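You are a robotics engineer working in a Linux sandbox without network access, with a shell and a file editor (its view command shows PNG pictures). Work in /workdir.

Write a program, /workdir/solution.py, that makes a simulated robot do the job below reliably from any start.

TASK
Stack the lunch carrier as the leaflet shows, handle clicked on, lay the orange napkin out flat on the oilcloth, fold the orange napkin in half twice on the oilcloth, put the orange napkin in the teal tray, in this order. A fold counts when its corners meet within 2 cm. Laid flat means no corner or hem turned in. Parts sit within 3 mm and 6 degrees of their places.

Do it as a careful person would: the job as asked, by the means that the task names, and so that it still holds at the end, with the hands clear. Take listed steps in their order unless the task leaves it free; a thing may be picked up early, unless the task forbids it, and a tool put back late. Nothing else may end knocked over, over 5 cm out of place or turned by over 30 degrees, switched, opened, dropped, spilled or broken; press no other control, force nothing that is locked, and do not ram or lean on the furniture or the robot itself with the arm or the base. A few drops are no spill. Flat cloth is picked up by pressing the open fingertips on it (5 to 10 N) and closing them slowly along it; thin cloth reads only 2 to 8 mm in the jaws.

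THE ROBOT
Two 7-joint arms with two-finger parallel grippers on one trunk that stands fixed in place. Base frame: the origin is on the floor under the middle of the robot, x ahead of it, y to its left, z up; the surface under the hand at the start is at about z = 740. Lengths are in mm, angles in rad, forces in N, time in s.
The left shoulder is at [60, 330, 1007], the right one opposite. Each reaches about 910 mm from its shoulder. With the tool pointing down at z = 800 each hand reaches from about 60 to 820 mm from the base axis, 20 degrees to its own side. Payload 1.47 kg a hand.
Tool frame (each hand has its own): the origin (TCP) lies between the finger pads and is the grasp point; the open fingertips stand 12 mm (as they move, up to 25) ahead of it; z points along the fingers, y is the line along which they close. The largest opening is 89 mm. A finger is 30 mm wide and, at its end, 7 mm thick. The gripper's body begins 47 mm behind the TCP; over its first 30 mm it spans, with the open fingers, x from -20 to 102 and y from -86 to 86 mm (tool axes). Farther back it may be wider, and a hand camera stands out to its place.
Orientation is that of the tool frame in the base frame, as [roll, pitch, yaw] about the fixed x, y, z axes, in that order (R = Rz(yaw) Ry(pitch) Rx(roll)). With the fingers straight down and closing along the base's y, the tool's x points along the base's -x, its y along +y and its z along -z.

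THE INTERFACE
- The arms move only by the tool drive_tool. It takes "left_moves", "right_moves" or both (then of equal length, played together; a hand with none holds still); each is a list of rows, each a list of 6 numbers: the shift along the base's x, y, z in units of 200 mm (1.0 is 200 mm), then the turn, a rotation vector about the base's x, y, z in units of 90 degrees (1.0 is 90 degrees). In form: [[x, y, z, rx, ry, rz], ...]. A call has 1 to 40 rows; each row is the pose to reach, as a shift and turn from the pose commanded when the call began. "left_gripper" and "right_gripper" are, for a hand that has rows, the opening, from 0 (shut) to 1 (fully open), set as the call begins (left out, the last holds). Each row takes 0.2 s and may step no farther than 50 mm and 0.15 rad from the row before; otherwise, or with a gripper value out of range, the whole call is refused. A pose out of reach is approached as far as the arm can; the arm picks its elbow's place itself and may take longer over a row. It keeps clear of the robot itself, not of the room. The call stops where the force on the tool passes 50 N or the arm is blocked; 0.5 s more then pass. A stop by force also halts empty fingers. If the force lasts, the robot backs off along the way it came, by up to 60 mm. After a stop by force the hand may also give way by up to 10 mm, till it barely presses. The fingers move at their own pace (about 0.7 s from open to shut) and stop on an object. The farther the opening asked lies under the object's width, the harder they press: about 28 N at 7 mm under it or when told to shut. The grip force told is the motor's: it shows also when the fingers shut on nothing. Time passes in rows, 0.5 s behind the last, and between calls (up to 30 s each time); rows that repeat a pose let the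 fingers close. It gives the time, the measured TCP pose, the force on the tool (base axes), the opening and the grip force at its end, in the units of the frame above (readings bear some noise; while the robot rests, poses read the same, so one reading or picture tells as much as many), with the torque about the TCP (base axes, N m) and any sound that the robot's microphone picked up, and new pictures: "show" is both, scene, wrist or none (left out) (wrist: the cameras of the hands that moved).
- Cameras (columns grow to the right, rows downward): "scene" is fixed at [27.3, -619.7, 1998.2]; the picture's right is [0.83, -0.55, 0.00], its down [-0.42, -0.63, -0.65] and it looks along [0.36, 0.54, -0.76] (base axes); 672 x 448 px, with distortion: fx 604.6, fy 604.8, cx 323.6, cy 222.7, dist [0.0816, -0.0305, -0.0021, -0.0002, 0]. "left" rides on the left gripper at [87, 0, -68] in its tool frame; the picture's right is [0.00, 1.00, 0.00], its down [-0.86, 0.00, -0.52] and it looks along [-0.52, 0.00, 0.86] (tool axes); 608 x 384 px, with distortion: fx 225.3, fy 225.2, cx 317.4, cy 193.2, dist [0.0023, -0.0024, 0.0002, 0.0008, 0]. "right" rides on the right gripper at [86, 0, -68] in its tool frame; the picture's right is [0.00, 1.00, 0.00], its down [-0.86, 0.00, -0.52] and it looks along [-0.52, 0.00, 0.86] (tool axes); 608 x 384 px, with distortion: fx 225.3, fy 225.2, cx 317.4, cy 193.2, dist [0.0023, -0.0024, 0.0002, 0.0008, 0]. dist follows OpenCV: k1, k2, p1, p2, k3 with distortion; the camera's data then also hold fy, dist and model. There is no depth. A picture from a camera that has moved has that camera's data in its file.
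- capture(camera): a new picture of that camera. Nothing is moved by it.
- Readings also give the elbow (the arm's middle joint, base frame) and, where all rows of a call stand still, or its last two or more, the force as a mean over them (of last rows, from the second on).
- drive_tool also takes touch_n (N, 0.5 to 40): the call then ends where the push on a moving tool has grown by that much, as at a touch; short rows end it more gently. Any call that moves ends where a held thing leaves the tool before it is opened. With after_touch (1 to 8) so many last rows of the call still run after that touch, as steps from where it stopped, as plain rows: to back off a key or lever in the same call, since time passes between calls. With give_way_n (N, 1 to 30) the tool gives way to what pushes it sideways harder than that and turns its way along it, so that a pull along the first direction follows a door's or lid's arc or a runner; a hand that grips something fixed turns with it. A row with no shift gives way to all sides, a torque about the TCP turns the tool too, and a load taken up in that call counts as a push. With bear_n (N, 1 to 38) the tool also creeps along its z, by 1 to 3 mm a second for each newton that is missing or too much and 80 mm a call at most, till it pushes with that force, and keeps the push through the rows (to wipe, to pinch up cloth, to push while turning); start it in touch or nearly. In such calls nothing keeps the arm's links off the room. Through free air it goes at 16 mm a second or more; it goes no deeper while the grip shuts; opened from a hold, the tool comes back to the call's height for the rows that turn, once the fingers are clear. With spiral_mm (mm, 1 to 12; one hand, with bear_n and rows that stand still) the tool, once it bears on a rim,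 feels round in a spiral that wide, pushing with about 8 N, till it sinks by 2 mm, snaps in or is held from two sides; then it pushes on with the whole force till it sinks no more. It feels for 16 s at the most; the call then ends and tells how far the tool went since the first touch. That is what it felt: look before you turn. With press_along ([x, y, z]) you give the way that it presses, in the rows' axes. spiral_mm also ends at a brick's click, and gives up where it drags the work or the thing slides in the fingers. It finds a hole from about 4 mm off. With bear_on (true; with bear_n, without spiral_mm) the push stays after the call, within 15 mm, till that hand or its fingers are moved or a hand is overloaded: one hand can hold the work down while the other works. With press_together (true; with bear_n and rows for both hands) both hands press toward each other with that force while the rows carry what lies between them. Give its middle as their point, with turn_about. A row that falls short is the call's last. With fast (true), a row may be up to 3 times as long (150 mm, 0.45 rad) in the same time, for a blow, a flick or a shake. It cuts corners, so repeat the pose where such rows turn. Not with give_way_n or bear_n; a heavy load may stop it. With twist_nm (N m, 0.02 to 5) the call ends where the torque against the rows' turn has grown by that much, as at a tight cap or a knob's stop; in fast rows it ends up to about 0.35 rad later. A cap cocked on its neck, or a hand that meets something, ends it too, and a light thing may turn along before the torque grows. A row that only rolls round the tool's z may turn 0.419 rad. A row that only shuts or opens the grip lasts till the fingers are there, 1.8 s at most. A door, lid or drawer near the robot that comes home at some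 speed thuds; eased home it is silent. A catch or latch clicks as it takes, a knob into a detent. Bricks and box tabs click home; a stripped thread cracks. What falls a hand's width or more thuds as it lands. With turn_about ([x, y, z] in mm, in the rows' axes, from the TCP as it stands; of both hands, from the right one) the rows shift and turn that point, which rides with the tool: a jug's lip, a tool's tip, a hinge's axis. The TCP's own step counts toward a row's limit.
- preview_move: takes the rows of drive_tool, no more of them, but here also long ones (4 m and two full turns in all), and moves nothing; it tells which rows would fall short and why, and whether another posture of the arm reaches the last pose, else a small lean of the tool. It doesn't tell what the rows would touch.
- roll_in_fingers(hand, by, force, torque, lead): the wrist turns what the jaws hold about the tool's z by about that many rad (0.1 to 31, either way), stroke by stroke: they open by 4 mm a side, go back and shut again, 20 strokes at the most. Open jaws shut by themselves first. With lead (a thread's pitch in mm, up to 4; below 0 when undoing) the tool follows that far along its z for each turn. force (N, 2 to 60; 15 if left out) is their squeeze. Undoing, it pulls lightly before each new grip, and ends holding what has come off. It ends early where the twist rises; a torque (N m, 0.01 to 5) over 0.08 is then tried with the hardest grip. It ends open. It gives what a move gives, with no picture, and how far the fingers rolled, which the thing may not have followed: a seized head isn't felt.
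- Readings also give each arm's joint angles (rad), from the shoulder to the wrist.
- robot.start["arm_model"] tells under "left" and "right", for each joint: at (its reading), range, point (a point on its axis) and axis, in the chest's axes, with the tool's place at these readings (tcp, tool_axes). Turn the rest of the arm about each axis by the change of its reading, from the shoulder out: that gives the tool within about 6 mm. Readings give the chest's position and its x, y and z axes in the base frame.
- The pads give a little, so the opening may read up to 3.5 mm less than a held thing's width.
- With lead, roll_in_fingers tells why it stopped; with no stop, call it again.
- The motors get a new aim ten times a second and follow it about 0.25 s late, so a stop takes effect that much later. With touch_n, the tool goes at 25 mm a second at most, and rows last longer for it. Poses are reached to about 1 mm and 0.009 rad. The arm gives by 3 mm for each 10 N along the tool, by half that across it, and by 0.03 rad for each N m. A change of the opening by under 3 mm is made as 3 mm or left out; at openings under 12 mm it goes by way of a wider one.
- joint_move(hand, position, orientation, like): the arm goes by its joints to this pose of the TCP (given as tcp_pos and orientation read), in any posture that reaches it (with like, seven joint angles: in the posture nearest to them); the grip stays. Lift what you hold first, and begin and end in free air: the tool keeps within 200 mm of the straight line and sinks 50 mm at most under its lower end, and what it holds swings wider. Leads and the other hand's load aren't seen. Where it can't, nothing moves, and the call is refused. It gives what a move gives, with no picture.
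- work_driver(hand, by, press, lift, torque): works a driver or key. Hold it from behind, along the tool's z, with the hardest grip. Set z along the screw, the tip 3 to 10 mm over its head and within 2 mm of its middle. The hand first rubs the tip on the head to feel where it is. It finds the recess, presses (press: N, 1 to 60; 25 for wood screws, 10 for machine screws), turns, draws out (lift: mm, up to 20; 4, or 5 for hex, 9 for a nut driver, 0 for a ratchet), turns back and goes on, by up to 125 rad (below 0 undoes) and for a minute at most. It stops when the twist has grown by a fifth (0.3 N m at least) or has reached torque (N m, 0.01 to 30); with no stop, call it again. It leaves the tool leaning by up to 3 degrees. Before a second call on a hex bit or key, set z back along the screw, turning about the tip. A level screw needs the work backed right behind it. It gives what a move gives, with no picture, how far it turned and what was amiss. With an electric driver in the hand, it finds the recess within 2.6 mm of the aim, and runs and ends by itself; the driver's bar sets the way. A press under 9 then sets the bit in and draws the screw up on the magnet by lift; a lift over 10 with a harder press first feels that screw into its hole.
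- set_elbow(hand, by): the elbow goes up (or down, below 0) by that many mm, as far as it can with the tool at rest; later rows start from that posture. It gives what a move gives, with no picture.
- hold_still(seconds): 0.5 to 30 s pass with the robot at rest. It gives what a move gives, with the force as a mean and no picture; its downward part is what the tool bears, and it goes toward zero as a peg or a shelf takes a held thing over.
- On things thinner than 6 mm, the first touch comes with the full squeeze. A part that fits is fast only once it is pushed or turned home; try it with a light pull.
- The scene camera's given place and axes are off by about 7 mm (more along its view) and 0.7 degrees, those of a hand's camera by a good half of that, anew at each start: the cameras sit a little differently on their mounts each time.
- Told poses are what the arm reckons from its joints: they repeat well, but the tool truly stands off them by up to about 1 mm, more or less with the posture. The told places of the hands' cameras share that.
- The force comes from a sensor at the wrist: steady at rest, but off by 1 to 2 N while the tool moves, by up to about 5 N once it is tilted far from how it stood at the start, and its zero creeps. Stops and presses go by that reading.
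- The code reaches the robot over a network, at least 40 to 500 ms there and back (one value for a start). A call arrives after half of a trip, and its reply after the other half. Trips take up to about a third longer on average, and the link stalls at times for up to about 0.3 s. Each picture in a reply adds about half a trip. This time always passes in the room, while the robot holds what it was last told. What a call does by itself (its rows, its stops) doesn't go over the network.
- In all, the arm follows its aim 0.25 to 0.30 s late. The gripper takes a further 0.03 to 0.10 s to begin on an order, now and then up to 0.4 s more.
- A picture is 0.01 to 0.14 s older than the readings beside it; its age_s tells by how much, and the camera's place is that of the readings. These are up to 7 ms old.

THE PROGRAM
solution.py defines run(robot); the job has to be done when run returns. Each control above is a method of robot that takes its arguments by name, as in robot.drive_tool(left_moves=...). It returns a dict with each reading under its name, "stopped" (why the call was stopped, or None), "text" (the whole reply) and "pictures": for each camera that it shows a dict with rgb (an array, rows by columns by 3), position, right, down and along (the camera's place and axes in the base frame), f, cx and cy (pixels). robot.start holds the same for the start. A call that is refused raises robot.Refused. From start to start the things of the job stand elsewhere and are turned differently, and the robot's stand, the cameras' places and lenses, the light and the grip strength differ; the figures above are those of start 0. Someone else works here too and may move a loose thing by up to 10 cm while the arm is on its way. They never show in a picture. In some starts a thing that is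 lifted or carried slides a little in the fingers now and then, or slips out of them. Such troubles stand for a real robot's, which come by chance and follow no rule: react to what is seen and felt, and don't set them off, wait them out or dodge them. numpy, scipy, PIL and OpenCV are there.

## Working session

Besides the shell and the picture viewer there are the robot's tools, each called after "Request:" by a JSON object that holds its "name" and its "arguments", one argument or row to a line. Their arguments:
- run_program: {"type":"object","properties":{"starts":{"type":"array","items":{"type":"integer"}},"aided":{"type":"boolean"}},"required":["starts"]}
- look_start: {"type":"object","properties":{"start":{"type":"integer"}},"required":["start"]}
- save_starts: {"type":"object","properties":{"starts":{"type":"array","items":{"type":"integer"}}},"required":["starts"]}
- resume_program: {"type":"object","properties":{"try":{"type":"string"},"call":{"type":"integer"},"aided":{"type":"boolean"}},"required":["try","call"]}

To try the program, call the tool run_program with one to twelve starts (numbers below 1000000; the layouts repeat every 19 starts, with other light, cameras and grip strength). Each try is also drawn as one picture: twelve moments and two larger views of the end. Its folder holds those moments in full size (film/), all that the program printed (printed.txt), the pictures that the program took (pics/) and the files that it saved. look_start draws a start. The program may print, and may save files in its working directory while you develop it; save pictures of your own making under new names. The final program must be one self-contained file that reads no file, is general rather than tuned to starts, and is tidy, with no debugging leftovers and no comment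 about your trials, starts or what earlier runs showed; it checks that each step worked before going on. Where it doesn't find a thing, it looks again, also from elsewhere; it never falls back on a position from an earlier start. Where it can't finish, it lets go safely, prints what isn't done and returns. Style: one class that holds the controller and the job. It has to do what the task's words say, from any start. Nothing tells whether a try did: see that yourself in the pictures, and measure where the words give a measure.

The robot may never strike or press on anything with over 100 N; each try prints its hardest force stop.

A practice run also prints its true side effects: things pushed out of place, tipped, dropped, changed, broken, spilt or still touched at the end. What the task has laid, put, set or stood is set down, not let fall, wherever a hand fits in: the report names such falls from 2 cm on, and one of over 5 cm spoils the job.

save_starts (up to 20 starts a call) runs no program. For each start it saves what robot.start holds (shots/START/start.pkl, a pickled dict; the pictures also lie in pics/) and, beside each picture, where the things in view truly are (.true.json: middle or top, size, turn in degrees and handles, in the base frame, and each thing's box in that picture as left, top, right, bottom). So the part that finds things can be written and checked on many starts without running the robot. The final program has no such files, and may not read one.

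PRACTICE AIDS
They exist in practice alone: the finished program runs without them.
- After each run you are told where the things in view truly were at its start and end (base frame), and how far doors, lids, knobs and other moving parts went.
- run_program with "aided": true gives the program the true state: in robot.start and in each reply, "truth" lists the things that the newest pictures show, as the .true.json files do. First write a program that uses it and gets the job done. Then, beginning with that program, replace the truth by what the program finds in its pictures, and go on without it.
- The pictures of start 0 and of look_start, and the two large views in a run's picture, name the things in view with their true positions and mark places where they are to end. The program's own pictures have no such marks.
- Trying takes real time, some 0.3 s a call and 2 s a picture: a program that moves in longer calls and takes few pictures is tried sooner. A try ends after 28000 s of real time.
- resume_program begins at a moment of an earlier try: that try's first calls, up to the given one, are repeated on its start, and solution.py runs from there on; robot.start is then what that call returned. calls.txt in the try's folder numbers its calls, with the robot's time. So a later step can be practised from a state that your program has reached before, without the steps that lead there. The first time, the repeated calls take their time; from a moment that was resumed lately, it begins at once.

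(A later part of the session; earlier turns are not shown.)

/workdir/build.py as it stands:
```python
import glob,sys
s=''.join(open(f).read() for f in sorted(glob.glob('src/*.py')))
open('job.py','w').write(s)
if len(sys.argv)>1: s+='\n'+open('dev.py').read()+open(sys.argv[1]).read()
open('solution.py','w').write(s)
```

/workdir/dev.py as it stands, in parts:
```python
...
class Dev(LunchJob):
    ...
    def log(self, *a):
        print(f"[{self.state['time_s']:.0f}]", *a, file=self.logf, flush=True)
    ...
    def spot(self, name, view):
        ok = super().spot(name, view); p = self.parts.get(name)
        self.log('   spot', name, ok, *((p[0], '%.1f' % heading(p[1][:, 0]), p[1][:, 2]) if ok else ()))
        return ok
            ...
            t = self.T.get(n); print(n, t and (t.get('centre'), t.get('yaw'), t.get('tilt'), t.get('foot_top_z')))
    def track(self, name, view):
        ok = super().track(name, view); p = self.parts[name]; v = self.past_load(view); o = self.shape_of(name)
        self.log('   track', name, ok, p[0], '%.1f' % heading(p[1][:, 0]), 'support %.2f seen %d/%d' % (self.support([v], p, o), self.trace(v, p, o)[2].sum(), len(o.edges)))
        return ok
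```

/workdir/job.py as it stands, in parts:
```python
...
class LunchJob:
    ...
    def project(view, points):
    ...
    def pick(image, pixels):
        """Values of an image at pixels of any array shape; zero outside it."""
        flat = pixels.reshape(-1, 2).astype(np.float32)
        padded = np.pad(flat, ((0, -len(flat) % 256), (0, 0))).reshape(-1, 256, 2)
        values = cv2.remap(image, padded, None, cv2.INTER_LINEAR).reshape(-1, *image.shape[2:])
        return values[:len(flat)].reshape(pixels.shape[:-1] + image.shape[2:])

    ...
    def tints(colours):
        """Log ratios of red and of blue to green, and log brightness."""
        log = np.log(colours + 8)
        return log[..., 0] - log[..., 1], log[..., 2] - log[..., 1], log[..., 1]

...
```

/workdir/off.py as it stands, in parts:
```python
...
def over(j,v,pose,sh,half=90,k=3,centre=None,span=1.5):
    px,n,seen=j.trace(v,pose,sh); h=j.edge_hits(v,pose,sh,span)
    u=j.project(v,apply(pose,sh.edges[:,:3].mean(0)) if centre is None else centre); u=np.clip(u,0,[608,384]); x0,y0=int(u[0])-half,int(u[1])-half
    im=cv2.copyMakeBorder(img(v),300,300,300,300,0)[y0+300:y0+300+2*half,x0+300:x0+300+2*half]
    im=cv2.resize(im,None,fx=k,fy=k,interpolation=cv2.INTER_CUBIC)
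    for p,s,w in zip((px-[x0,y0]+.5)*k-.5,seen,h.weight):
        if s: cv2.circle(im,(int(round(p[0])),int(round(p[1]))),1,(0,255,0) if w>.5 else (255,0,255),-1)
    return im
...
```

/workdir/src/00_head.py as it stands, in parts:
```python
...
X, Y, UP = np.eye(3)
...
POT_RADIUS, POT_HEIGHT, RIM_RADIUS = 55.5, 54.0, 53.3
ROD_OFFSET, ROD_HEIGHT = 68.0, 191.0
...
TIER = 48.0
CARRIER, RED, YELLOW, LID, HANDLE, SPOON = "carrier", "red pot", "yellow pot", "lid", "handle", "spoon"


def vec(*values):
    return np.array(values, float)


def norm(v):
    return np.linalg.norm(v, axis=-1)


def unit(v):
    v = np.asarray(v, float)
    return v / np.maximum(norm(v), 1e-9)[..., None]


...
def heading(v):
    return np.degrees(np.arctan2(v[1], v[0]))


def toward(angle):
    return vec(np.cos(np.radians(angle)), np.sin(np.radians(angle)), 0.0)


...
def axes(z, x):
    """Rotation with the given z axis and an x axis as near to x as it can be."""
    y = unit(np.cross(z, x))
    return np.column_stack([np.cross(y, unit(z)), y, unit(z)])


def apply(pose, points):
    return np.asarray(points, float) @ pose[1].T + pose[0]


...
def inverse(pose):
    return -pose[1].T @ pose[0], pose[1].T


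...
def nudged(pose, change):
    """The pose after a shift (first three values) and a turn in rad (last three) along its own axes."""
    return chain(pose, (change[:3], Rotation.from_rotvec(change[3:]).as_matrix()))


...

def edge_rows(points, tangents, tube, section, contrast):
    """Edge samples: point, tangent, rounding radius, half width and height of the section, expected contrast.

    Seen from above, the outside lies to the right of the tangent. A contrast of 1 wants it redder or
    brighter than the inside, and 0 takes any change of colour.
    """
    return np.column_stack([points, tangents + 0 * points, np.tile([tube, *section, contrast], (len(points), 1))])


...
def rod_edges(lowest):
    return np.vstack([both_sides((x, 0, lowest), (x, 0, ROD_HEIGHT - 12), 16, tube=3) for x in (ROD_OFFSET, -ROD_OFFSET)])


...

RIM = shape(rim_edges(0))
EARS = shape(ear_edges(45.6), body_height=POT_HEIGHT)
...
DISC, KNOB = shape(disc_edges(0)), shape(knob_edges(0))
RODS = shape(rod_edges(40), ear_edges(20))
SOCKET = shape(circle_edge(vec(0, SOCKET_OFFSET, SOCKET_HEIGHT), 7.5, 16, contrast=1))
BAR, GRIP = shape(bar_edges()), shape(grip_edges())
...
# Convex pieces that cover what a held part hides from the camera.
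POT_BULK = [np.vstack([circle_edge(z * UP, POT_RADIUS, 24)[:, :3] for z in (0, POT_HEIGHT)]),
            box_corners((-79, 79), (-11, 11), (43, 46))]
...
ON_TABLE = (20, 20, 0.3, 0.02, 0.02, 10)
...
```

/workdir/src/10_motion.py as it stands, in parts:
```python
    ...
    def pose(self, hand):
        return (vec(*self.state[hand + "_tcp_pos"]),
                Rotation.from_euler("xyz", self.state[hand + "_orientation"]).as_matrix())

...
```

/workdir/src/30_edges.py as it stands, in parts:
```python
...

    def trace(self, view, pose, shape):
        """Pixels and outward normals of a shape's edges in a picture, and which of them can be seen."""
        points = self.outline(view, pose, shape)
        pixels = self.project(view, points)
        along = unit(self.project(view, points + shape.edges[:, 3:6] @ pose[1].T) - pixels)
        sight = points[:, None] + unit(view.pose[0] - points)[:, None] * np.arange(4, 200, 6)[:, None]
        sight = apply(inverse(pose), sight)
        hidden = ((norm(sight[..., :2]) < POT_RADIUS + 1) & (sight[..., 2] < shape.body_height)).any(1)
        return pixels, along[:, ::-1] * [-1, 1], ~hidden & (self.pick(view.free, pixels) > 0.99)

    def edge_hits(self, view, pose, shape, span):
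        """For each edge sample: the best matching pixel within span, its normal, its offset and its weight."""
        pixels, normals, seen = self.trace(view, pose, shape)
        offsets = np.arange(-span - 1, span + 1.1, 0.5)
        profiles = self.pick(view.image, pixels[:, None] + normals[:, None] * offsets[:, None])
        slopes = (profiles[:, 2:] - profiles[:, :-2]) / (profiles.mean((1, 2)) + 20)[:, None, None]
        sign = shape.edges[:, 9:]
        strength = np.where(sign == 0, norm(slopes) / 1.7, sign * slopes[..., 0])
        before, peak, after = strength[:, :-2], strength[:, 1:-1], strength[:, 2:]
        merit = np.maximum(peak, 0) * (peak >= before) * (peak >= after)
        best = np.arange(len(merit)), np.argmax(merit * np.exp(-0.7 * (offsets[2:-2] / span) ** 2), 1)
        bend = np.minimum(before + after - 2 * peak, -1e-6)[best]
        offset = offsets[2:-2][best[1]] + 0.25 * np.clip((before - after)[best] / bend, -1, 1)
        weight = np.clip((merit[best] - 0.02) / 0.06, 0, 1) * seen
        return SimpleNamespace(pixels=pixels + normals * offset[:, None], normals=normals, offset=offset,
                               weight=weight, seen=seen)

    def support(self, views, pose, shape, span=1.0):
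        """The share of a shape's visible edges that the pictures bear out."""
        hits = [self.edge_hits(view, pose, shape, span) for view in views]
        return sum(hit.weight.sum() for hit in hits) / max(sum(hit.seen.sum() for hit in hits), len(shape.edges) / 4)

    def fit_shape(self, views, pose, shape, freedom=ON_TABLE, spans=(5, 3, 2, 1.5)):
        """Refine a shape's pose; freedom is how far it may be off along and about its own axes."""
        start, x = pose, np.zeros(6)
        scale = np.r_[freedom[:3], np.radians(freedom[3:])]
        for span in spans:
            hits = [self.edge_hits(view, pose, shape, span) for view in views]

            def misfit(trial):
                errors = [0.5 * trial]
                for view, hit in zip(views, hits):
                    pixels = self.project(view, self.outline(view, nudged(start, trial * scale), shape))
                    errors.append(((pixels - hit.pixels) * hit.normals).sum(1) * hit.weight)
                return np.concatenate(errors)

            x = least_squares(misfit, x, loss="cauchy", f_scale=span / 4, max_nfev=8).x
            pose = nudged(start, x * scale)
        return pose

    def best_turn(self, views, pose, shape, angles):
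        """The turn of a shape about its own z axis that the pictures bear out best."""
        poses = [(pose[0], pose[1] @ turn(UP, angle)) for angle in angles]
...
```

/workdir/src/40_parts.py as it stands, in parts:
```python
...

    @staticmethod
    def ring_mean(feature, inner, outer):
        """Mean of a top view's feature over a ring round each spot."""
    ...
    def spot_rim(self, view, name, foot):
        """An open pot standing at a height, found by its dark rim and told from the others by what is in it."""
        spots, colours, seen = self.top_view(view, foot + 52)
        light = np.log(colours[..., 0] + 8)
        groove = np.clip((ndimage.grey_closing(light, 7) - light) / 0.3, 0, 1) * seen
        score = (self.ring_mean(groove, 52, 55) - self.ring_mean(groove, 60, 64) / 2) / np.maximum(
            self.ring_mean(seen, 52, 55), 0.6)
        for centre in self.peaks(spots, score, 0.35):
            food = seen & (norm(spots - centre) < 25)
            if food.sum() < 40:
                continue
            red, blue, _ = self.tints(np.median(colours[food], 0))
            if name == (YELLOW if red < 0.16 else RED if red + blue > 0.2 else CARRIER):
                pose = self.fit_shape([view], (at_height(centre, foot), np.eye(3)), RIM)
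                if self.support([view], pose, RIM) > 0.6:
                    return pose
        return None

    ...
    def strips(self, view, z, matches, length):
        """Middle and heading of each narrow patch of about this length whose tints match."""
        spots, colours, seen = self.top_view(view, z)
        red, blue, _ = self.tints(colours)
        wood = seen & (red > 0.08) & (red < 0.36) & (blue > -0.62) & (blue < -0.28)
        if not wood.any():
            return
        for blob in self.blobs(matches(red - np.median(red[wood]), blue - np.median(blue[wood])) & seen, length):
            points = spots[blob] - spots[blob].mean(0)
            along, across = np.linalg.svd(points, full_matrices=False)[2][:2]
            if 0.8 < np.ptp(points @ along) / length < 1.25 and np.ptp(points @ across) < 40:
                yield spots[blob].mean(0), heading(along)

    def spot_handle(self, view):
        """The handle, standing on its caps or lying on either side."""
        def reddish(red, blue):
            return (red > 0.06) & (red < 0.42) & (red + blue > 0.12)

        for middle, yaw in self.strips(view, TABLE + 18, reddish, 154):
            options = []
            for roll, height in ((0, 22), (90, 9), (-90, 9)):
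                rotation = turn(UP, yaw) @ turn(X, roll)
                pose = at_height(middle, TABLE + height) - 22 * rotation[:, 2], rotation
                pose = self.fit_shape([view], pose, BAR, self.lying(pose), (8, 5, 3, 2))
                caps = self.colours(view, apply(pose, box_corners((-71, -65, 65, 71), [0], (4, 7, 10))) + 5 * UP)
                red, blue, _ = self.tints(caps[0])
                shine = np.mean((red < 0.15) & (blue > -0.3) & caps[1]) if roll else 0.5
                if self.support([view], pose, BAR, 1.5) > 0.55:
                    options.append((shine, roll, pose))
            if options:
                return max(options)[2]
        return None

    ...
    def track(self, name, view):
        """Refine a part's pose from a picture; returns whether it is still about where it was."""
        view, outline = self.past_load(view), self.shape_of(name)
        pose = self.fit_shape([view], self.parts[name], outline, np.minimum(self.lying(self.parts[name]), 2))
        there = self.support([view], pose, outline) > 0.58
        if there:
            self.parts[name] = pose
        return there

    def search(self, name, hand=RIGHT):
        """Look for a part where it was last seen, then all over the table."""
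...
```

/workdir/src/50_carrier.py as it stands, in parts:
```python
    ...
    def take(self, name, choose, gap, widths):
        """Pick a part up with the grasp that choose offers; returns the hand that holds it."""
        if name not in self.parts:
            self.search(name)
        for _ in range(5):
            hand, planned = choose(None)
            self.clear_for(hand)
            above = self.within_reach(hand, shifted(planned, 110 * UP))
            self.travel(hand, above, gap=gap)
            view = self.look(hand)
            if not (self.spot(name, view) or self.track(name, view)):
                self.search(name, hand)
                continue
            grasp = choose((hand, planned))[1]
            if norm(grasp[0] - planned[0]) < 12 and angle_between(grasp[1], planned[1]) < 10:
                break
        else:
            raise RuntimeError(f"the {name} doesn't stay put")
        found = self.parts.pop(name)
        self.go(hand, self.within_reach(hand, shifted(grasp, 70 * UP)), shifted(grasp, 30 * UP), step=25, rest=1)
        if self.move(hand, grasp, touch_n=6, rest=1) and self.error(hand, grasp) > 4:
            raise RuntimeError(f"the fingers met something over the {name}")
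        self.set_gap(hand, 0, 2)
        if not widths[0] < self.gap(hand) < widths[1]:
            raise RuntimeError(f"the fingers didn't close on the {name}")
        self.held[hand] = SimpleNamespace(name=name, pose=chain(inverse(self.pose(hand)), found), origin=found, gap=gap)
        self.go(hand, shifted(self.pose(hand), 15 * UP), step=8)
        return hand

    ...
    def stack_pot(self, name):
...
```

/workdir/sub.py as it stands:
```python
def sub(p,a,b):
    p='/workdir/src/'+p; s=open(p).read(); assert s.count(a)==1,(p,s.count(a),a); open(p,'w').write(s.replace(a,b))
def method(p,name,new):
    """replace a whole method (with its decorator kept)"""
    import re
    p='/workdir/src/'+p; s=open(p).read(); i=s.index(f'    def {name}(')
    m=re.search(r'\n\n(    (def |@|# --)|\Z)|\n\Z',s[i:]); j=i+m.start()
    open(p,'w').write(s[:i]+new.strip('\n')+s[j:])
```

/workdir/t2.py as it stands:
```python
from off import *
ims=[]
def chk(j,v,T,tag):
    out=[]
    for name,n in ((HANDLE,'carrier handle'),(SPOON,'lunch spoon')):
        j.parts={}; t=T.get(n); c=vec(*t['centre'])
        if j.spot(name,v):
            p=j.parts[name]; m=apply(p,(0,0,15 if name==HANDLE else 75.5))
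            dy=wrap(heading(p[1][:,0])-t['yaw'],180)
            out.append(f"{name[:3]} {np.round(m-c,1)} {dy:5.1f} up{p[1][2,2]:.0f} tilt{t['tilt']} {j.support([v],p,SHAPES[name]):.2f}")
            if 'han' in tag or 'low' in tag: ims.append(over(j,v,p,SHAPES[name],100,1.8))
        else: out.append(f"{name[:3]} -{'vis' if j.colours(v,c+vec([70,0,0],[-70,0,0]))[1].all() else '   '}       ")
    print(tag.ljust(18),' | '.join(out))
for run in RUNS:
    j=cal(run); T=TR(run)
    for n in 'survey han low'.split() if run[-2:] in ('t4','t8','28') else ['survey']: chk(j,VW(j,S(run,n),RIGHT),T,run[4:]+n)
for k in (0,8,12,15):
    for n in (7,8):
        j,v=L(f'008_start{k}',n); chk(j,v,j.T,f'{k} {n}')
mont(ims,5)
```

View /workdir/tmp/a.png

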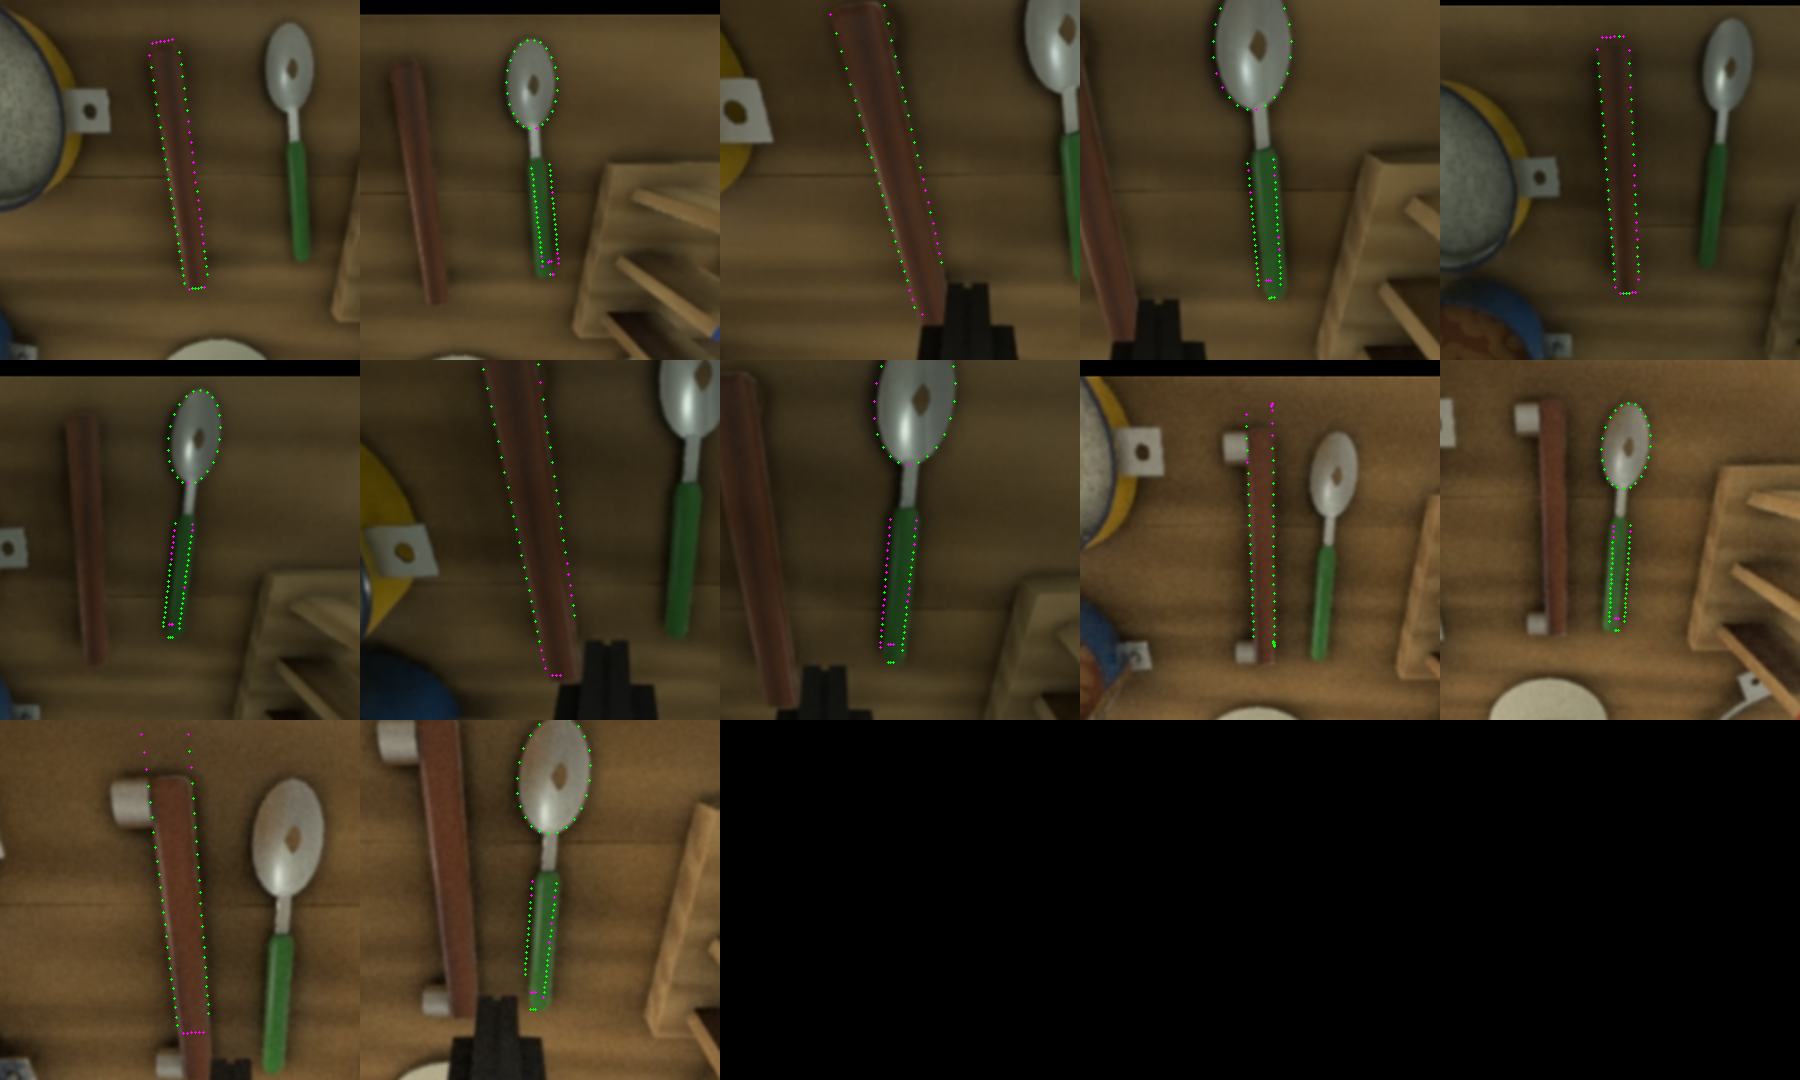

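```bash
cd /workdir && python - <<'E'
from sub import *
s=open('src/00_head.py').read()
i=s.index('def edge_rows'); j=s.index('RIM = shape')
s=s[:i]+'''def edge_rows(points, tangents, tube=0.0, section=(0, 0), contrast=ANY, end=(0, 0, 0)):
    """Samples of an edge; seen from above, its outside lies to the right of the tangent.

    The edge may be the outline of a bar with a rounding radius (tube) and a half width and height (section).
    The edge across a bar's end gives the way that the end faces.
    """
    tangents = tangents + 0 * points
    up = np.where(abs(tangents[:, 2:]) > 0.9, Y, UP)
    return np.column_stack([points, tangents, section[0] * np.cross(tangents, up), section[1] * up,
                            np.tile([*end, tube, contrast], (len(points), 1))])


def ring(radius, count):
    return radius * np.array([toward(angle) for angle in np.arange(count) * 360 / count])


def circle_edge(centre, radius, count, sense=1, **profile):
    return edge_rows(centre + ring(radius, count), np.cross(UP, ring(sense, count)), **profile)


def line_edge(start, stop, count, **profile):
    return edge_rows(np.linspace(start, stop, 2 * count + 1)[1::2], unit(np.subtract(stop, start)), **profile)


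def both_sides(start, stop, count, **profile):
    return np.vstack([line_edge(start, stop, count, **profile), line_edge(stop, start, count, **profile)])


def shape(*edges, body_height=-np.inf):
    """The edges of a part in its own frame; a pot-wide body of this height may hide some."""
    return SimpleNamespace(edges=np.vstack(edges), body_height=body_height)


def rim_edges(foot):
    return np.vstack([circle_edge((foot + 52.8) * UP, RIM_RADIUS, 48, sense, section=(1.45, 1.1), contrast=DARK)
                      for sense in (1, -1)])


def ear_edges(z):
    """The two flat ears that take the rods, along x."""
    corners = vec((59, -11, 0), (79, -11, 0), (79, 11, 0), (59, 11, 0))
    return np.vstack([line_edge(side * a + z * UP, side * b + z * UP, 8)
                      for side in (1, -1) for a, b in zip(corners, corners[1:])])


def knob_edges(foot):
    return circle_edge((foot + 26) * UP, 8.8, 12, tube=2, contrast=DARK)


def disc_edges(foot):
    return np.vstack([circle_edge((foot + 7.6) * UP, 55.2, 48, tube=1), knob_edges(foot)])


def bar_edges():
    """The handle's bar, along x; the caps under it end at z = 0."""
    ends = [line_edge(75 * x + 22 * UP - 6 * along, 75 * x + 22 * UP + 6 * along, 8,
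                      tube=1.5, section=(0, 7), contrast=REDDISH, end=x) for x in (X, -X) for along in (Y, UP)]
    return np.vstack(ends + [both_sides((-74, 0, 22), (74, 0, 22), 24, tube=1.5, section=(7.5, 6.5), contrast=REDDISH)])


def grip_edges():
    """The spoon's green grip, which rises along z from its end."""
    ends = [line_edge(4 * UP - 2 * along, 4 * UP + 2 * along, 5, tube=4, contrast=GREEN, end=-UP) for along in (X, Y)]
    return np.vstack(ends + [both_sides(6 * UP, 82 * UP, 20, tube=6, contrast=GREEN)])


def bowl_edges():
    """The rim of the spoon's bowl, which is wide along x and hollow toward -y."""
    flat = vec((16, 0, 0), (0, 0, 24), (0, 0, 0))
    return edge_rows(ring(1, 24) @ flat + (0, -1, 128), unit(np.cross(UP, ring(1, 24)) @ flat))


'''+s[j:]
s=s.replace("RODS = shape(rod_edges(40), ear_edges(20))","RODS = shape(ear_edges(20), *[both_sides((x, 0, 40), (x, 0, ROD_HEIGHT - 12), 16, tube=3) for x in (ROD_OFFSET, -ROD_OFFSET)])")
s=s.replace("7.5, 16, contrast=1))","7.5, 16, contrast=DARK))")
s=s.replace("np.vstack([circle_edge(z * UP, POT_RADIUS, 24)[:, :3] for z in (0, POT_HEIGHT)])","np.vstack([ring(POT_RADIUS, 24) + z * UP for z in (0, POT_HEIGHT)])")
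s=s.replace('''"handle", "spoon"
''','''"handle", "spoon"

# How the inside of an edge differs from its outside.
ANY, DARK, REDDISH, GREEN = range(4)
''')
open('src/00_head.py','w').write(s)
s=open('src/30_edges.py').read()
i=s.index('    @staticmethod\n    def outline'); j=s.index('    def support')
s=s[:i]+'''    def trace(self, view, pose, shape):
        """Where the camera sees a shape's edges: their points in its frame, pixels, outward normals and visibility."""
        points, tangents, width, height, end = shape.edges[:, :15].reshape(-1, 5, 3).transpose(1, 0, 2)
        eye = apply(inverse(pose), view.pose[0])
        across = np.cross(unit(points - eye), tangents)
        outward = unit(across) * np.where((across * end).sum(1) < 0, -1, 1)[:, None]
        points = points + outward * shape.edges[:, 15:16] + sum(
            half * np.sign((half * outward).sum(1))[:, None] for half in (width, height))
        pixels, ahead, outside = (self.project(view, apply(pose, points + step)) for step in (0, tangents, outward))
        normals = unit(ahead - pixels)[:, ::-1] * [-1, 1]
        normals *= np.sign((normals * (outside - pixels)).sum(1))[:, None]
        sight = points[:, None] + unit(eye - points)[:, None] * np.arange(4, 200, 6)[:, None]
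        hidden = ((norm(sight[..., :2]) < POT_RADIUS + 1) & (sight[..., 2] < shape.body_height)).any(1)
        side_on = ~end.any(1) | (abs((across * end).sum(1)) > 0.6)
        return points, pixels, normals, side_on & ~hidden & (self.pick(view.free, pixels) > 0.99)

    def edge_hits(self, view, pose, shape, span):
        """For each edge sample, the best matching pixel within span of it and how well it matches."""
        points, pixels, normals, seen = self.trace(view, pose, shape)
        offsets = np.arange(-span - 1, span + 1.1, 0.5)
        lines = pixels[:, None] + normals[:, None] * offsets[:, None]
        profiles = sum(self.pick(view.image, lines + normals[:, None, ::-1] * [-k, k]) for k in (-1, 0, 1)) / 3
        slopes = (profiles[:, 2:] - profiles[:, :-2]) / (profiles.mean((1, 2)) + 20)[:, None, None]
        red, blue = (tint[:, 2:] - tint[:, :-2] for tint in self.tints(profiles)[:2])
        strength = np.choose(shape.edges[:, 16:].astype(int),
                             [norm(slopes) / 1.7, slopes[..., 0], -1.5 * red - 0.7 * blue, red])
        before, peak, after = strength[:, :-2], strength[:, 1:-1], strength[:, 2:]
        merit = np.maximum(peak, 0) * (peak >= before) * (peak >= after)
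        best = np.arange(len(merit)), np.argmax(merit * np.exp(-0.7 * (offsets[2:-2] / span) ** 2), 1)
        bend = np.minimum(before + after - 2 * peak, -1e-6)[best]
        offset = offsets[2:-2][best[1]] + 0.25 * np.clip((before - after)[best] / bend, -1, 1)
        return SimpleNamespace(points=points, pixels=pixels + normals * offset[:, None], normals=normals, seen=seen,
                               weight=np.clip((merit[best] - 0.02) / 0.05, 0, 1) * seen)

'''+s[j:]
open('src/30_edges.py','w').write(s)
method('30_edges.py','fit_shape','''
    def fit_shape(self, views, pose, shape, freedom=ON_TABLE, spans=(5, 3, 2, 1.5)):
        """Refine a shape's pose; freedom is how far it may be off along and about its own axes."""
        start, x = pose, np.zeros(6)
        scale = np.r_[freedom[:3], np.radians(freedom[3:])]
        for span in spans:
            hits = [self.edge_hits(view, nudged(start, x * scale), shape, span) for view in views]

            def misfit(trial):
                moved = nudged(start, trial * scale)
                return np.concatenate([((self.project(view, apply(moved, hit.points)) - hit.pixels) * hit.normals).sum(1)
                                       for view, hit in zip(views, hits)])

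            for tolerance in (span, span / 2, span / 4):
                errors = misfit(x)
                slopes = np.column_stack([misfit(x + step) - errors for step in 1e-3 * np.eye(6)]) / 1e-3
                weights = np.concatenate([hit.weight for hit in hits]) / (1 + (errors / tolerance) ** 2)
                x = x - np.linalg.solve(slopes.T * weights @ slopes + 2 * np.eye(6), slopes.T * weights @ errors + 2 * x)
        return nudged(start, x * scale)
''')
s=open('off.py').read().replace('px,n,seen=j.trace','_,px,n,seen=j.trace'); open('off.py','w').write(s)
s=open('dev.py').read().replace('self.trace(v, p, o)[2]','self.trace(v, p, o)[3]'); open('dev.py','w').write(s)
sub('40_parts.py','''                shine = np.mean((red < 0.15) & (blue > -0.3) & caps[1]) if roll else 0.5
''','''                shine = np.mean((red < 0.15) & (blue > -0.3) & caps[1]) if roll else 0.45
''')
E
python t2.py
```

```text
start4survey       han [-0.8  0.1 -0. ]  -0.0 up1 tilt0 1.00 | spo [ 0.1 -0.5 -0. ]  -0.3 up-0 tilt90 0.99
start4han          han [ 0.1  0.2 -0. ]  -0.2 up1 tilt0 1.00 | spo [-0.5 -0.7  0. ]  -0.2 up-0 tilt90 0.99
start4low          han [ 6.2  0.7 -0. ]   0.1 up1 tilt0 0.61 | spo [-0.9 -0.7  0. ]  -0.3 up-0 tilt90 0.94
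start8survey       han -           | spo -          
start8han          han [-0.4  0.1 -0. ]  -0.1 up1 tilt0 0.92 | spo [-0.7 -0.1  0. ]  -0.6 up-0 tilt90 0.99
start8low          han [-0.1 -0.2 -0. ]  -0.0 up1 tilt0 0.81 | spo [-0.8 -0.1  0. ]  -0.9 up-0 tilt90 0.90
start12survey      han [-0.1 -0.9 -0. ]   0.1 up0 tilt90 0.94 | spo [-1.8 -0.7  0. ]  -0.3 up0 tilt90 0.87
start13survey      han [ 0.2  0.9 -0. ]   0.5 up-0 tilt90 0.82 | spo -          
start15survey      han [-0.9 -0.9 -0. ]  -0.4 up1 tilt0 0.87 | spo [-1.1  0.   0. ]   0.1 up-0 tilt90 0.92
start16survey      han [-1.7  0.3 -0. ]  -0.7 up1 tilt0 0.86 | spo -          
start25survey      han [-2.8  0.2 -0. ]   0.2 up1 tilt0 0.95 | spo [-3.4  0.   0. ]  -0.5 up0 tilt90 0.93
start28survey      han [ 0.6 -3.1  0. ]  -0.4 up-0 tilt90 0.90 | spo [ 1.  -1.7  0. ]  -0.7 up-0 tilt90 1.00
start28han         han [ 0.1 -3.3 -0. ]   0.0 up0 tilt90 0.81 | spo [-0.2 -1.5  0. ]  -0.6 up-0 tilt90 0.98
start28low         han [14.7 -0.8 -0. ]  -0.7 up-0 tilt90 0.54 | spo [ 0.4 -1.5  0. ]  -0.4 up-0 tilt90 0.97
0 7                han [-0.5 -0.1 -0. ]  -0.9 up1 tilt0 0.99 | spo [-0.2 -0.1 -0. ]  -1.2 up-0 tilt90 1.00
0 8                han [-1.  -1.2 -0. ]  -0.6 up1 tilt0 0.89 | spo [ 0.  -1.7  0. ]  -1.2 up0 tilt90 0.99
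8 7                han [-1.7 -0.9 -0. ]  -0.6 up1 tilt0 0.86 | spo [-1.1 -0.7  0. ]  -1.1 up0 tilt90 0.99
8 8                han [-3.6 -1.3 -0. ]  -0.3 up1 tilt0 0.87 | spo -          
12 7               han [ 0.1 -0.6 -0. ]  -0.3 up-0 tilt90 0.91 | spo [-0.8 -1.2  0. ]  -0.4 up0 tilt90 0.97
12 8               han [-0.9 -0.4 -0. ]   0.0 up0 tilt90 0.91 | spo -          
15 7               han [-1.5 -0.7 -0. ]  -0.8 up1 tilt0 0.98 | spo [-1.  -0.8 -0. ]  -0.6 up-0 tilt90 0.96
15 8               han [-3.3 -2.  -0. ]  -0.7 up1 tilt0 0.98 | spo [-1.9 -1.8  0. ]  -0.3 up-0 tilt90 0.98
```

View /workdir/tmp/a.png

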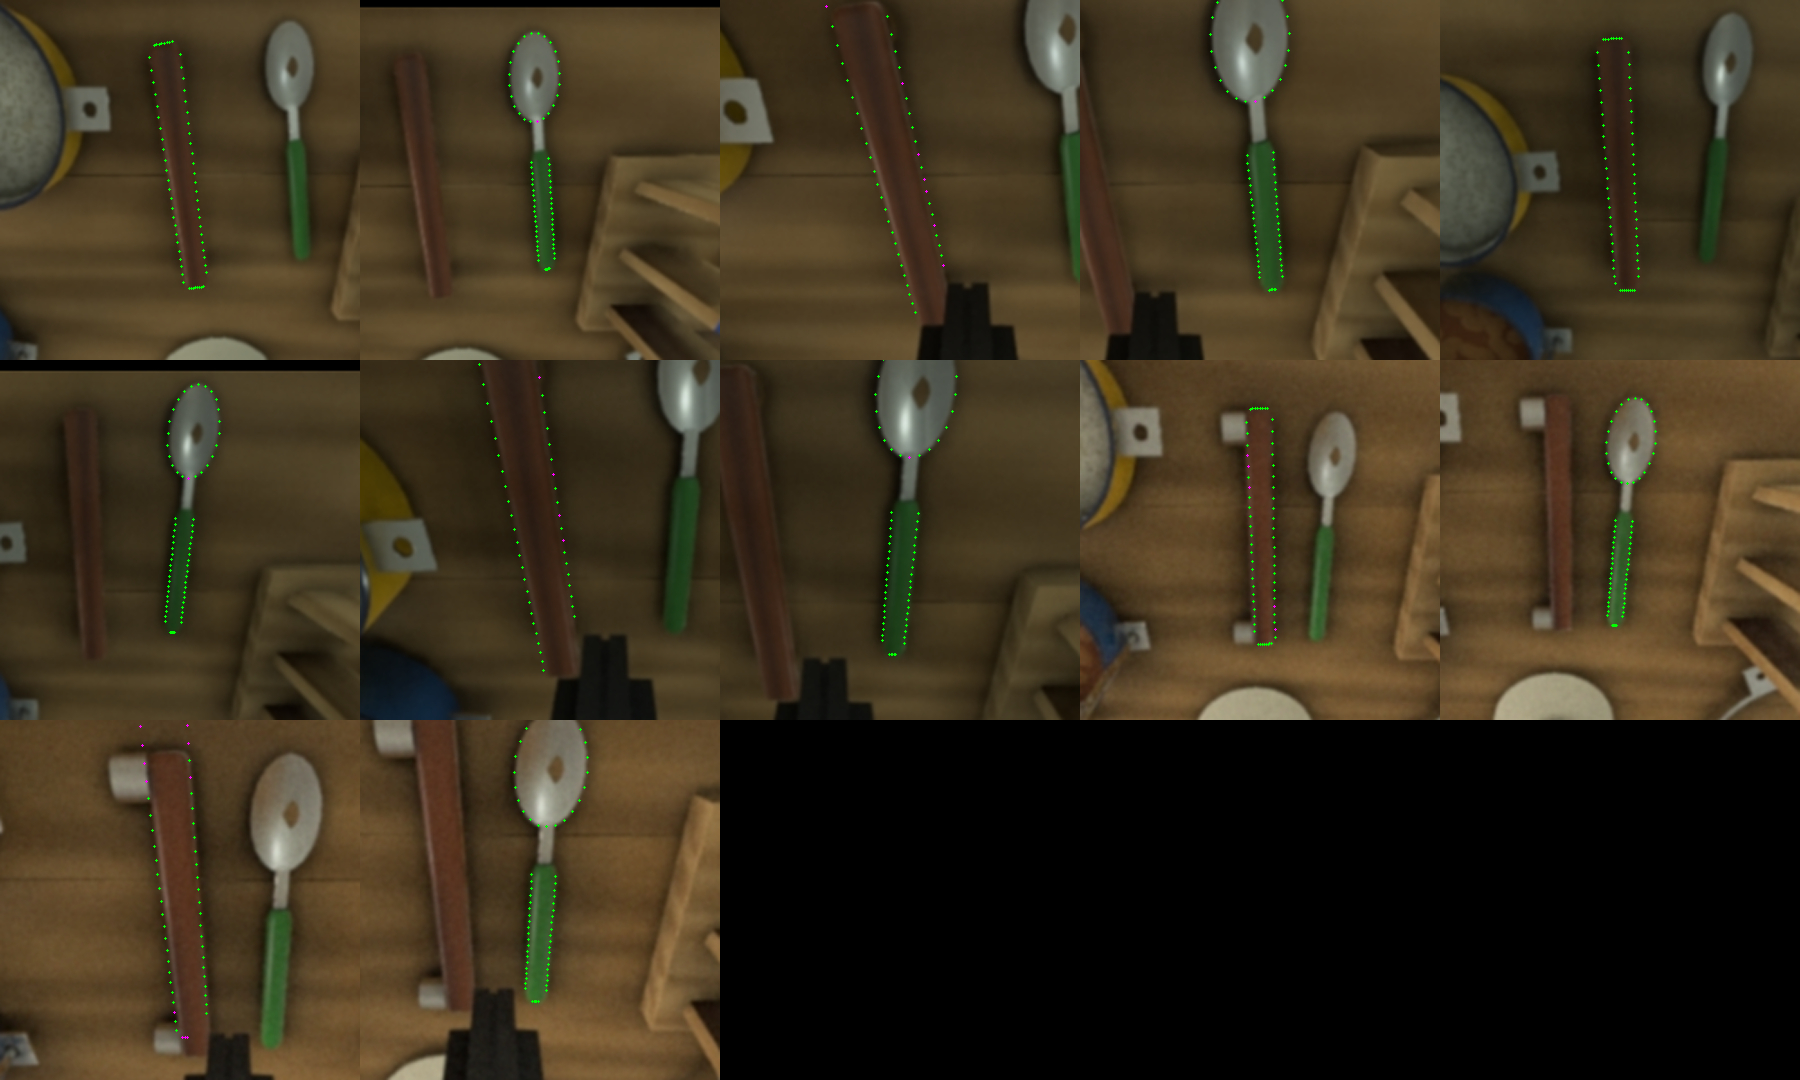

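```bash
cd /workdir && python - <<'E'
from sub import *
sub('40_parts.py','''            if 0.8 < np.ptp(points @ along) / length < 1.25 and np.ptp(points @ across) < 40:
                yield spots[blob].mean(0), heading(along)
''','''            ends = np.percentile(points @ along, (0, 100))
            if 0.9 < np.ptp(ends) / length < 1.25 and np.ptp(points @ across) < 40:
                yield spots[blob].mean(0) + along * ends.mean(), heading(along)
''')
sub('50_carrier.py','if not (self.spot(name, view) or self.track(name, view)):','if not (self.track(name, view, 0.75) or self.spot(name, view)):')
sub('40_parts.py','def track(self, name, view):','def track(self, name, view, least=0.58):')
sub('40_parts.py','outline) > 0.58','outline) > least')
s=open('dev.py').read().replace('def track(self, name, view):','def track(self, name, view, *a):').replace('super().track(name, view)','super().track(name, view, *a)')
s+='''    def guard(self, *steps):
        try:
            for step in steps: step()
        except RuntimeError as e:
            print('FAIL', e); self.log('FAIL', e)
'''
open('dev.py','w').write(s)
E
cat > exp.py <<'E'
def run(robot):
    j=Dev(robot)
    j.guard(j.calibrate,*[lambda n=n:j.search(n) for n in (CARRIER,YELLOW,RED)],lambda:j.stack_pot(RED),lambda:j.stack_pot(YELLOW),j.put_lid,j.put_handle,lambda:j.search(CARRIER))
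    print([l for l in open('log.txt') if 'text' in l])
E
python build.py exp.py
```

```text
(no output)
```

Request:
{"name": "run_program", "arguments": {
  "starts": [0,4,8,12],
  "aided": true
}}

```text
start 0: the program ran to its end; ended at 171 s after 93 calls; force stops 0; side effects: none; picture: runs/010_start0/film.png
truly, at the start (base frame, mm): lunch carrier middle [547.0, 21.0, 835.0], turned -1.0 degrees; red lunch pot middle [388.0, -11.0, 767.0], turned -90.0 degrees; yellow lunch pot middle [702.0, -30.0, 767.0], turned -90.0 degrees; carrier lid middle [474.0, -176.0, 754.0], turned -88.0 degrees; lunch spoon middle [685.0, -219.0, 746.0], turned 101.0 degrees; carrier handle middle [666.0, -143.0, 755.0], turned -5.0 degrees; orange napkin middle [507.0, 633.0, 763.0], its own corners [[549.0, 615.0, 741.0], [503.0, 523.0, 741.0], [532.0, 637.0, 816.0], [439.0, 764.0, 764.0]], 21% lying open; oilcloth top [540.0, 270.0, 740.0], turned -90.0 degrees; lunch tray top [690.0, 590.0, 744.0], turned -90.0 degrees; white stave middle [568.0, -473.0, 814.0], turned -90.0 degrees; blue stave middle [568.0, -395.0, 814.0], turned -90.0 degrees; red stave middle [614.0, -473.0, 814.0], turned -90.0 degrees; white stave middle [614.0, -395.0, 814.0], turned -90.0 degrees; red stave middle [568.0, -317.0, 814.0], turned -90.0 degrees; tension hoop middle [444.0, -384.0, 748.0], turned -60.0 degrees; blue stave middle [614.0, -317.0, 814.0], turned -90.0 degrees
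truly, at the end (base frame, mm): lunch carrier middle [547.0, 21.0, 835.0], turned -1.0 degrees; red lunch pot middle [548.0, 38.0, 815.0], turned -1.0 degrees; yellow lunch pot middle [548.0, 38.0, 863.0], turned -1.0 degrees; carrier lid middle [548.0, 39.0, 898.0], turned -70.0 degrees; lunch spoon middle [685.0, -219.0, 746.0], turned 101.0 degrees; carrier handle middle [547.0, 38.0, 932.0], turned -1.0 degrees; orange napkin middle [507.0, 633.0, 763.0], its own corners [[549.0, 615.0, 741.0], [503.0, 523.0, 741.0], [532.0, 637.0, 816.0], [439.0, 764.0, 764.0]], 21% lying open; oilcloth top [540.0, 270.0, 740.0], turned -90.0 degrees; lunch tray top [690.0, 590.0, 744.0], turned -90.0 degrees; red stave middle [568.0, -317.0, 814.0], turned -90.0 degrees; blue stave middle [614.0, -317.0, 814.0], turned -90.0 degrees; teal tray middle [690.0, 590.0, 755.0], turned -90.0 degrees; white stave middle [660.0, -317.0, 814.0], turned -90.0 degrees; blue stave middle [568.0, -395.0, 814.0], turned -90.0 degrees
['[151]    text: heard: snap\n']

start 4: the program ran to its end; ended at 132 s after 72 calls; force stops 0; side effects: cantina rice is still touched; picture: runs/010_start4/film.png
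truly, at the start (base frame, mm): lunch carrier middle [547.0, 31.0, 835.0], turned -96.0 degrees; red lunch pot middle [376.0, 29.0, 767.0], turned -92.0 degrees; yellow lunch pot middle [702.0, 20.0, 767.0], turned -90.0 degrees; carrier lid middle [470.0, -132.0, 754.0], turned -90.0 degrees; lunch spoon middle [673.0, -181.0, 746.0], turned 102.0 degrees; carrier handle middle [659.0, -102.0, 755.0], turned 8.0 degrees; orange napkin middle [486.0, 619.0, 764.0], its own corners [[518.0, 609.0, 741.0], [483.0, 515.0, 741.0], [524.0, 585.0, 763.0], [422.0, 743.0, 743.0]], 20% lying open; oilcloth top [540.0, 320.0, 740.0], turned -90.0 degrees; lunch tray top [690.0, 640.0, 744.0], turned -90.0 degrees; white stave middle [568.0, -423.0, 814.0], turned -90.0 degrees; blue stave middle [568.0, -345.0, 814.0], turned -90.0 degrees; red stave middle [614.0, -423.0, 814.0], turned -90.0 degrees; white stave middle [614.0, -345.0, 814.0], turned -90.0 degrees; red stave middle [568.0, -267.0, 814.0], turned -90.0 degrees; blue stave middle [660.0, -423.0, 814.0], turned -90.0 degrees; tension hoop middle [444.0, -333.0, 748.0], turned -60.0 degrees
truly, at the end (base frame, mm): lunch carrier middle [547.0, 32.0, 835.0], turned -97.0 degrees; red lunch pot middle [563.0, 31.0, 815.0], turned -97.0 degrees; yellow lunch pot middle [564.0, 31.0, 863.0], turned -97.0 degrees; carrier lid middle [470.0, -132.0, 754.0], turned -90.0 degrees; lunch spoon middle [673.0, -181.0, 746.0], turned 102.0 degrees; carrier handle middle [659.0, -102.0, 755.0], turned 8.0 degrees; orange napkin middle [486.0, 619.0, 764.0], its own corners [[518.0, 609.0, 741.0], [483.0, 515.0, 741.0], [524.0, 585.0, 763.0], [422.0, 743.0, 743.0]], 20% lying open; oilcloth top [540.0, 320.0, 740.0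], turned -90.0 degrees; lunch tray top [690.0, 640.0, 744.0], turned -90.0 degrees; white stave middle [660.0, -267.0, 814.0], turned -90.0 degrees; tension hoop middle [444.0, -333.0, 748.0], turned -60.0 degrees; red stave middle [660.0, -345.0, 814.0], turned -90.0 degrees; stave board middle [615.0, -345.0, 750.0], turned -90.0 degrees; leaflet middle [903.0, -110.0, 873.0], turned -97.0 degrees; teal tray middle [690.0, 640.0, 755.0], turned -90.0 degrees; white stave middle [568.0, -423.0, 814.0], turned -90.0 degrees
FAIL the yellow pot doesn't go down the rods
[]

start 8: the program ran to its end; ended at 199 s after 115 calls; force stops 0; side effects: none; picture: runs/010_start8/film.png
truly, at the start (base frame, mm): lunch carrier middle [598.0, -80.0, 835.0], turned -90.0 degrees; red lunch pot middle [438.0, -41.0, 767.0], turned -100.0 degrees; yellow lunch pot middle [746.0, -82.0, 767.0], turned -87.0 degrees; carrier lid middle [520.0, -232.0, 754.0], turned -90.0 degrees; lunch spoon middle [756.0, -267.0, 746.0], turned 91.0 degrees; carrier handle middle [741.0, -201.0, 755.0], turned 4.0 degrees; orange napkin middle [519.0, 525.0, 762.0], its own corners [[570.0, 533.0, 740.0], [561.0, 433.0, 741.0], [574.0, 520.0, 788.0], [448.0, 609.0, 754.0]], 18% lying open; oilcloth top [590.0, 220.0, 740.0], turned -90.0 degrees; lunch tray top [740.0, 540.0, 744.0], turned -90.0 degrees; white stave middle [618.0, -523.0, 814.0], turned -90.0 degrees; blue stave middle [618.0, -445.0, 814.0], turned -90.0 degrees; tension hoop middle [494.0, -433.0, 748.0], turned -60.0 degrees; red stave middle [618.0, -367.0, 814.0], turned -90.0 degrees; red stave middle [664.0, -523.0, 814.0], turned -90.0 degrees; white stave middle [664.0, -445.0, 814.0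], turned -90.0 degrees; blue stave middle [664.0, -367.0, 814.0], turned -90.0 degrees
truly, at the end (base frame, mm): lunch carrier middle [598.0, -79.0, 835.0], turned -91.0 degrees; red lunch pot middle [615.0, -79.0, 815.0], turned -91.0 degrees; yellow lunch pot middle [615.0, -79.0, 863.0], turned -91.0 degrees; carrier lid middle [616.0, -79.0, 898.0], turned -161.0 degrees; lunch spoon middle [756.0, -267.0, 746.0], turned 91.0 degrees; carrier handle middle [615.0, -79.0, 932.0], turned 89.0 degrees; orange napkin middle [519.0, 525.0, 762.0], its own corners [[570.0, 533.0, 740.0], [561.0, 433.0, 741.0], [574.0, 520.0, 788.0], [448.0, 609.0, 754.0]], 18% lying open; oilcloth top [590.0, 220.0, 740.0], turned -90.0 degrees; lunch tray top [740.0, 540.0, 744.0], turned -90.0 degrees; teal tray middle [740.0, 540.0, 755.0], turned -90.0 degrees
FAIL the carrier wasn't found
['[166]    text: heard: snap\n']

start 12: the program ran to its end; ended at 132 s after 58 calls; force stops 0; side effects: cantina beans is still touched; picture: runs/010_start12/film.png
truly, at the start (base frame, mm): lunch carrier middle [551.0, 23.0, 835.0], turned 91.0 degrees; red lunch pot middle [391.0, 30.0, 767.0], turned -99.0 degrees; yellow lunch pot middle [702.0, 20.0, 767.0], turned -90.0 degrees; carrier lid middle [470.0, -132.0, 754.0], turned -90.0 degrees; lunch spoon middle [699.0, -185.0, 746.0], turned 99.0 degrees; carrier handle middle [621.0, -107.0, 749.0], turned -9.0 degrees; orange napkin middle [457.0, 603.0, 759.0], its own corners [[503.0, 614.0, 741.0], [500.0, 485.0, 741.0], [505.0, 627.0, 769.0], [373.0, 722.0, 754.0]], 21% lying open; oilcloth top [540.0, 320.0, 740.0], turned -90.0 degrees; lunch tray top [690.0, 640.0, 744.0], turned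 -90.0 degrees; red stave middle [568.0, -267.0, 814.0], turned -90.0 degrees; blue stave middle [614.0, -267.0, 814.0], turned -90.0 degrees; white stave middle [660.0, -267.0, 814.0], turned -90.0 degrees
truly, at the end (base frame, mm): lunch carrier middle [550.0, 23.0, 835.0], turned 91.0 degrees; red lunch pot middle [532.0, 23.0, 815.0], turned -89.0 degrees; yellow lunch pot middle [702.0, 20.0, 767.0], turned -90.0 degrees; carrier lid middle [470.0, -132.0, 754.0], turned -90.0 degrees; lunch spoon middle [699.0, -185.0, 746.0], turned 99.0 degrees; orange napkin middle [457.0, 603.0, 759.0], its own corners [[503.0, 614.0, 741.0], [500.0, 485.0, 741.0], [505.0, 627.0, 769.0], [373.0, 722.0, 754.0]], 21% lying open; oilcloth top [540.0, 320.0, 740.0], turned -90.0 degrees; lunch tray top [690.0, 640.0, 744.0], turned -90.0 degrees; white stave middle [660.0, -267.0, 814.0], turned -90.0 degrees; tension hoop middle [444.0, -334.0, 748.0], turned -60.0 degrees; stave board middle [615.0, -345.0, 750.0], turned -90.0 degrees; red stave middle [660.0, -345.0, 814.0], turned -90.0 degrees; teal tray middle [690.0, 640.0, 755.0], turned -90.0 degrees; leaflet middle [907.0, -94.0, 873.0], turned -91.0 degrees
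FAIL the red pot doesn't go down the rods
[]
```

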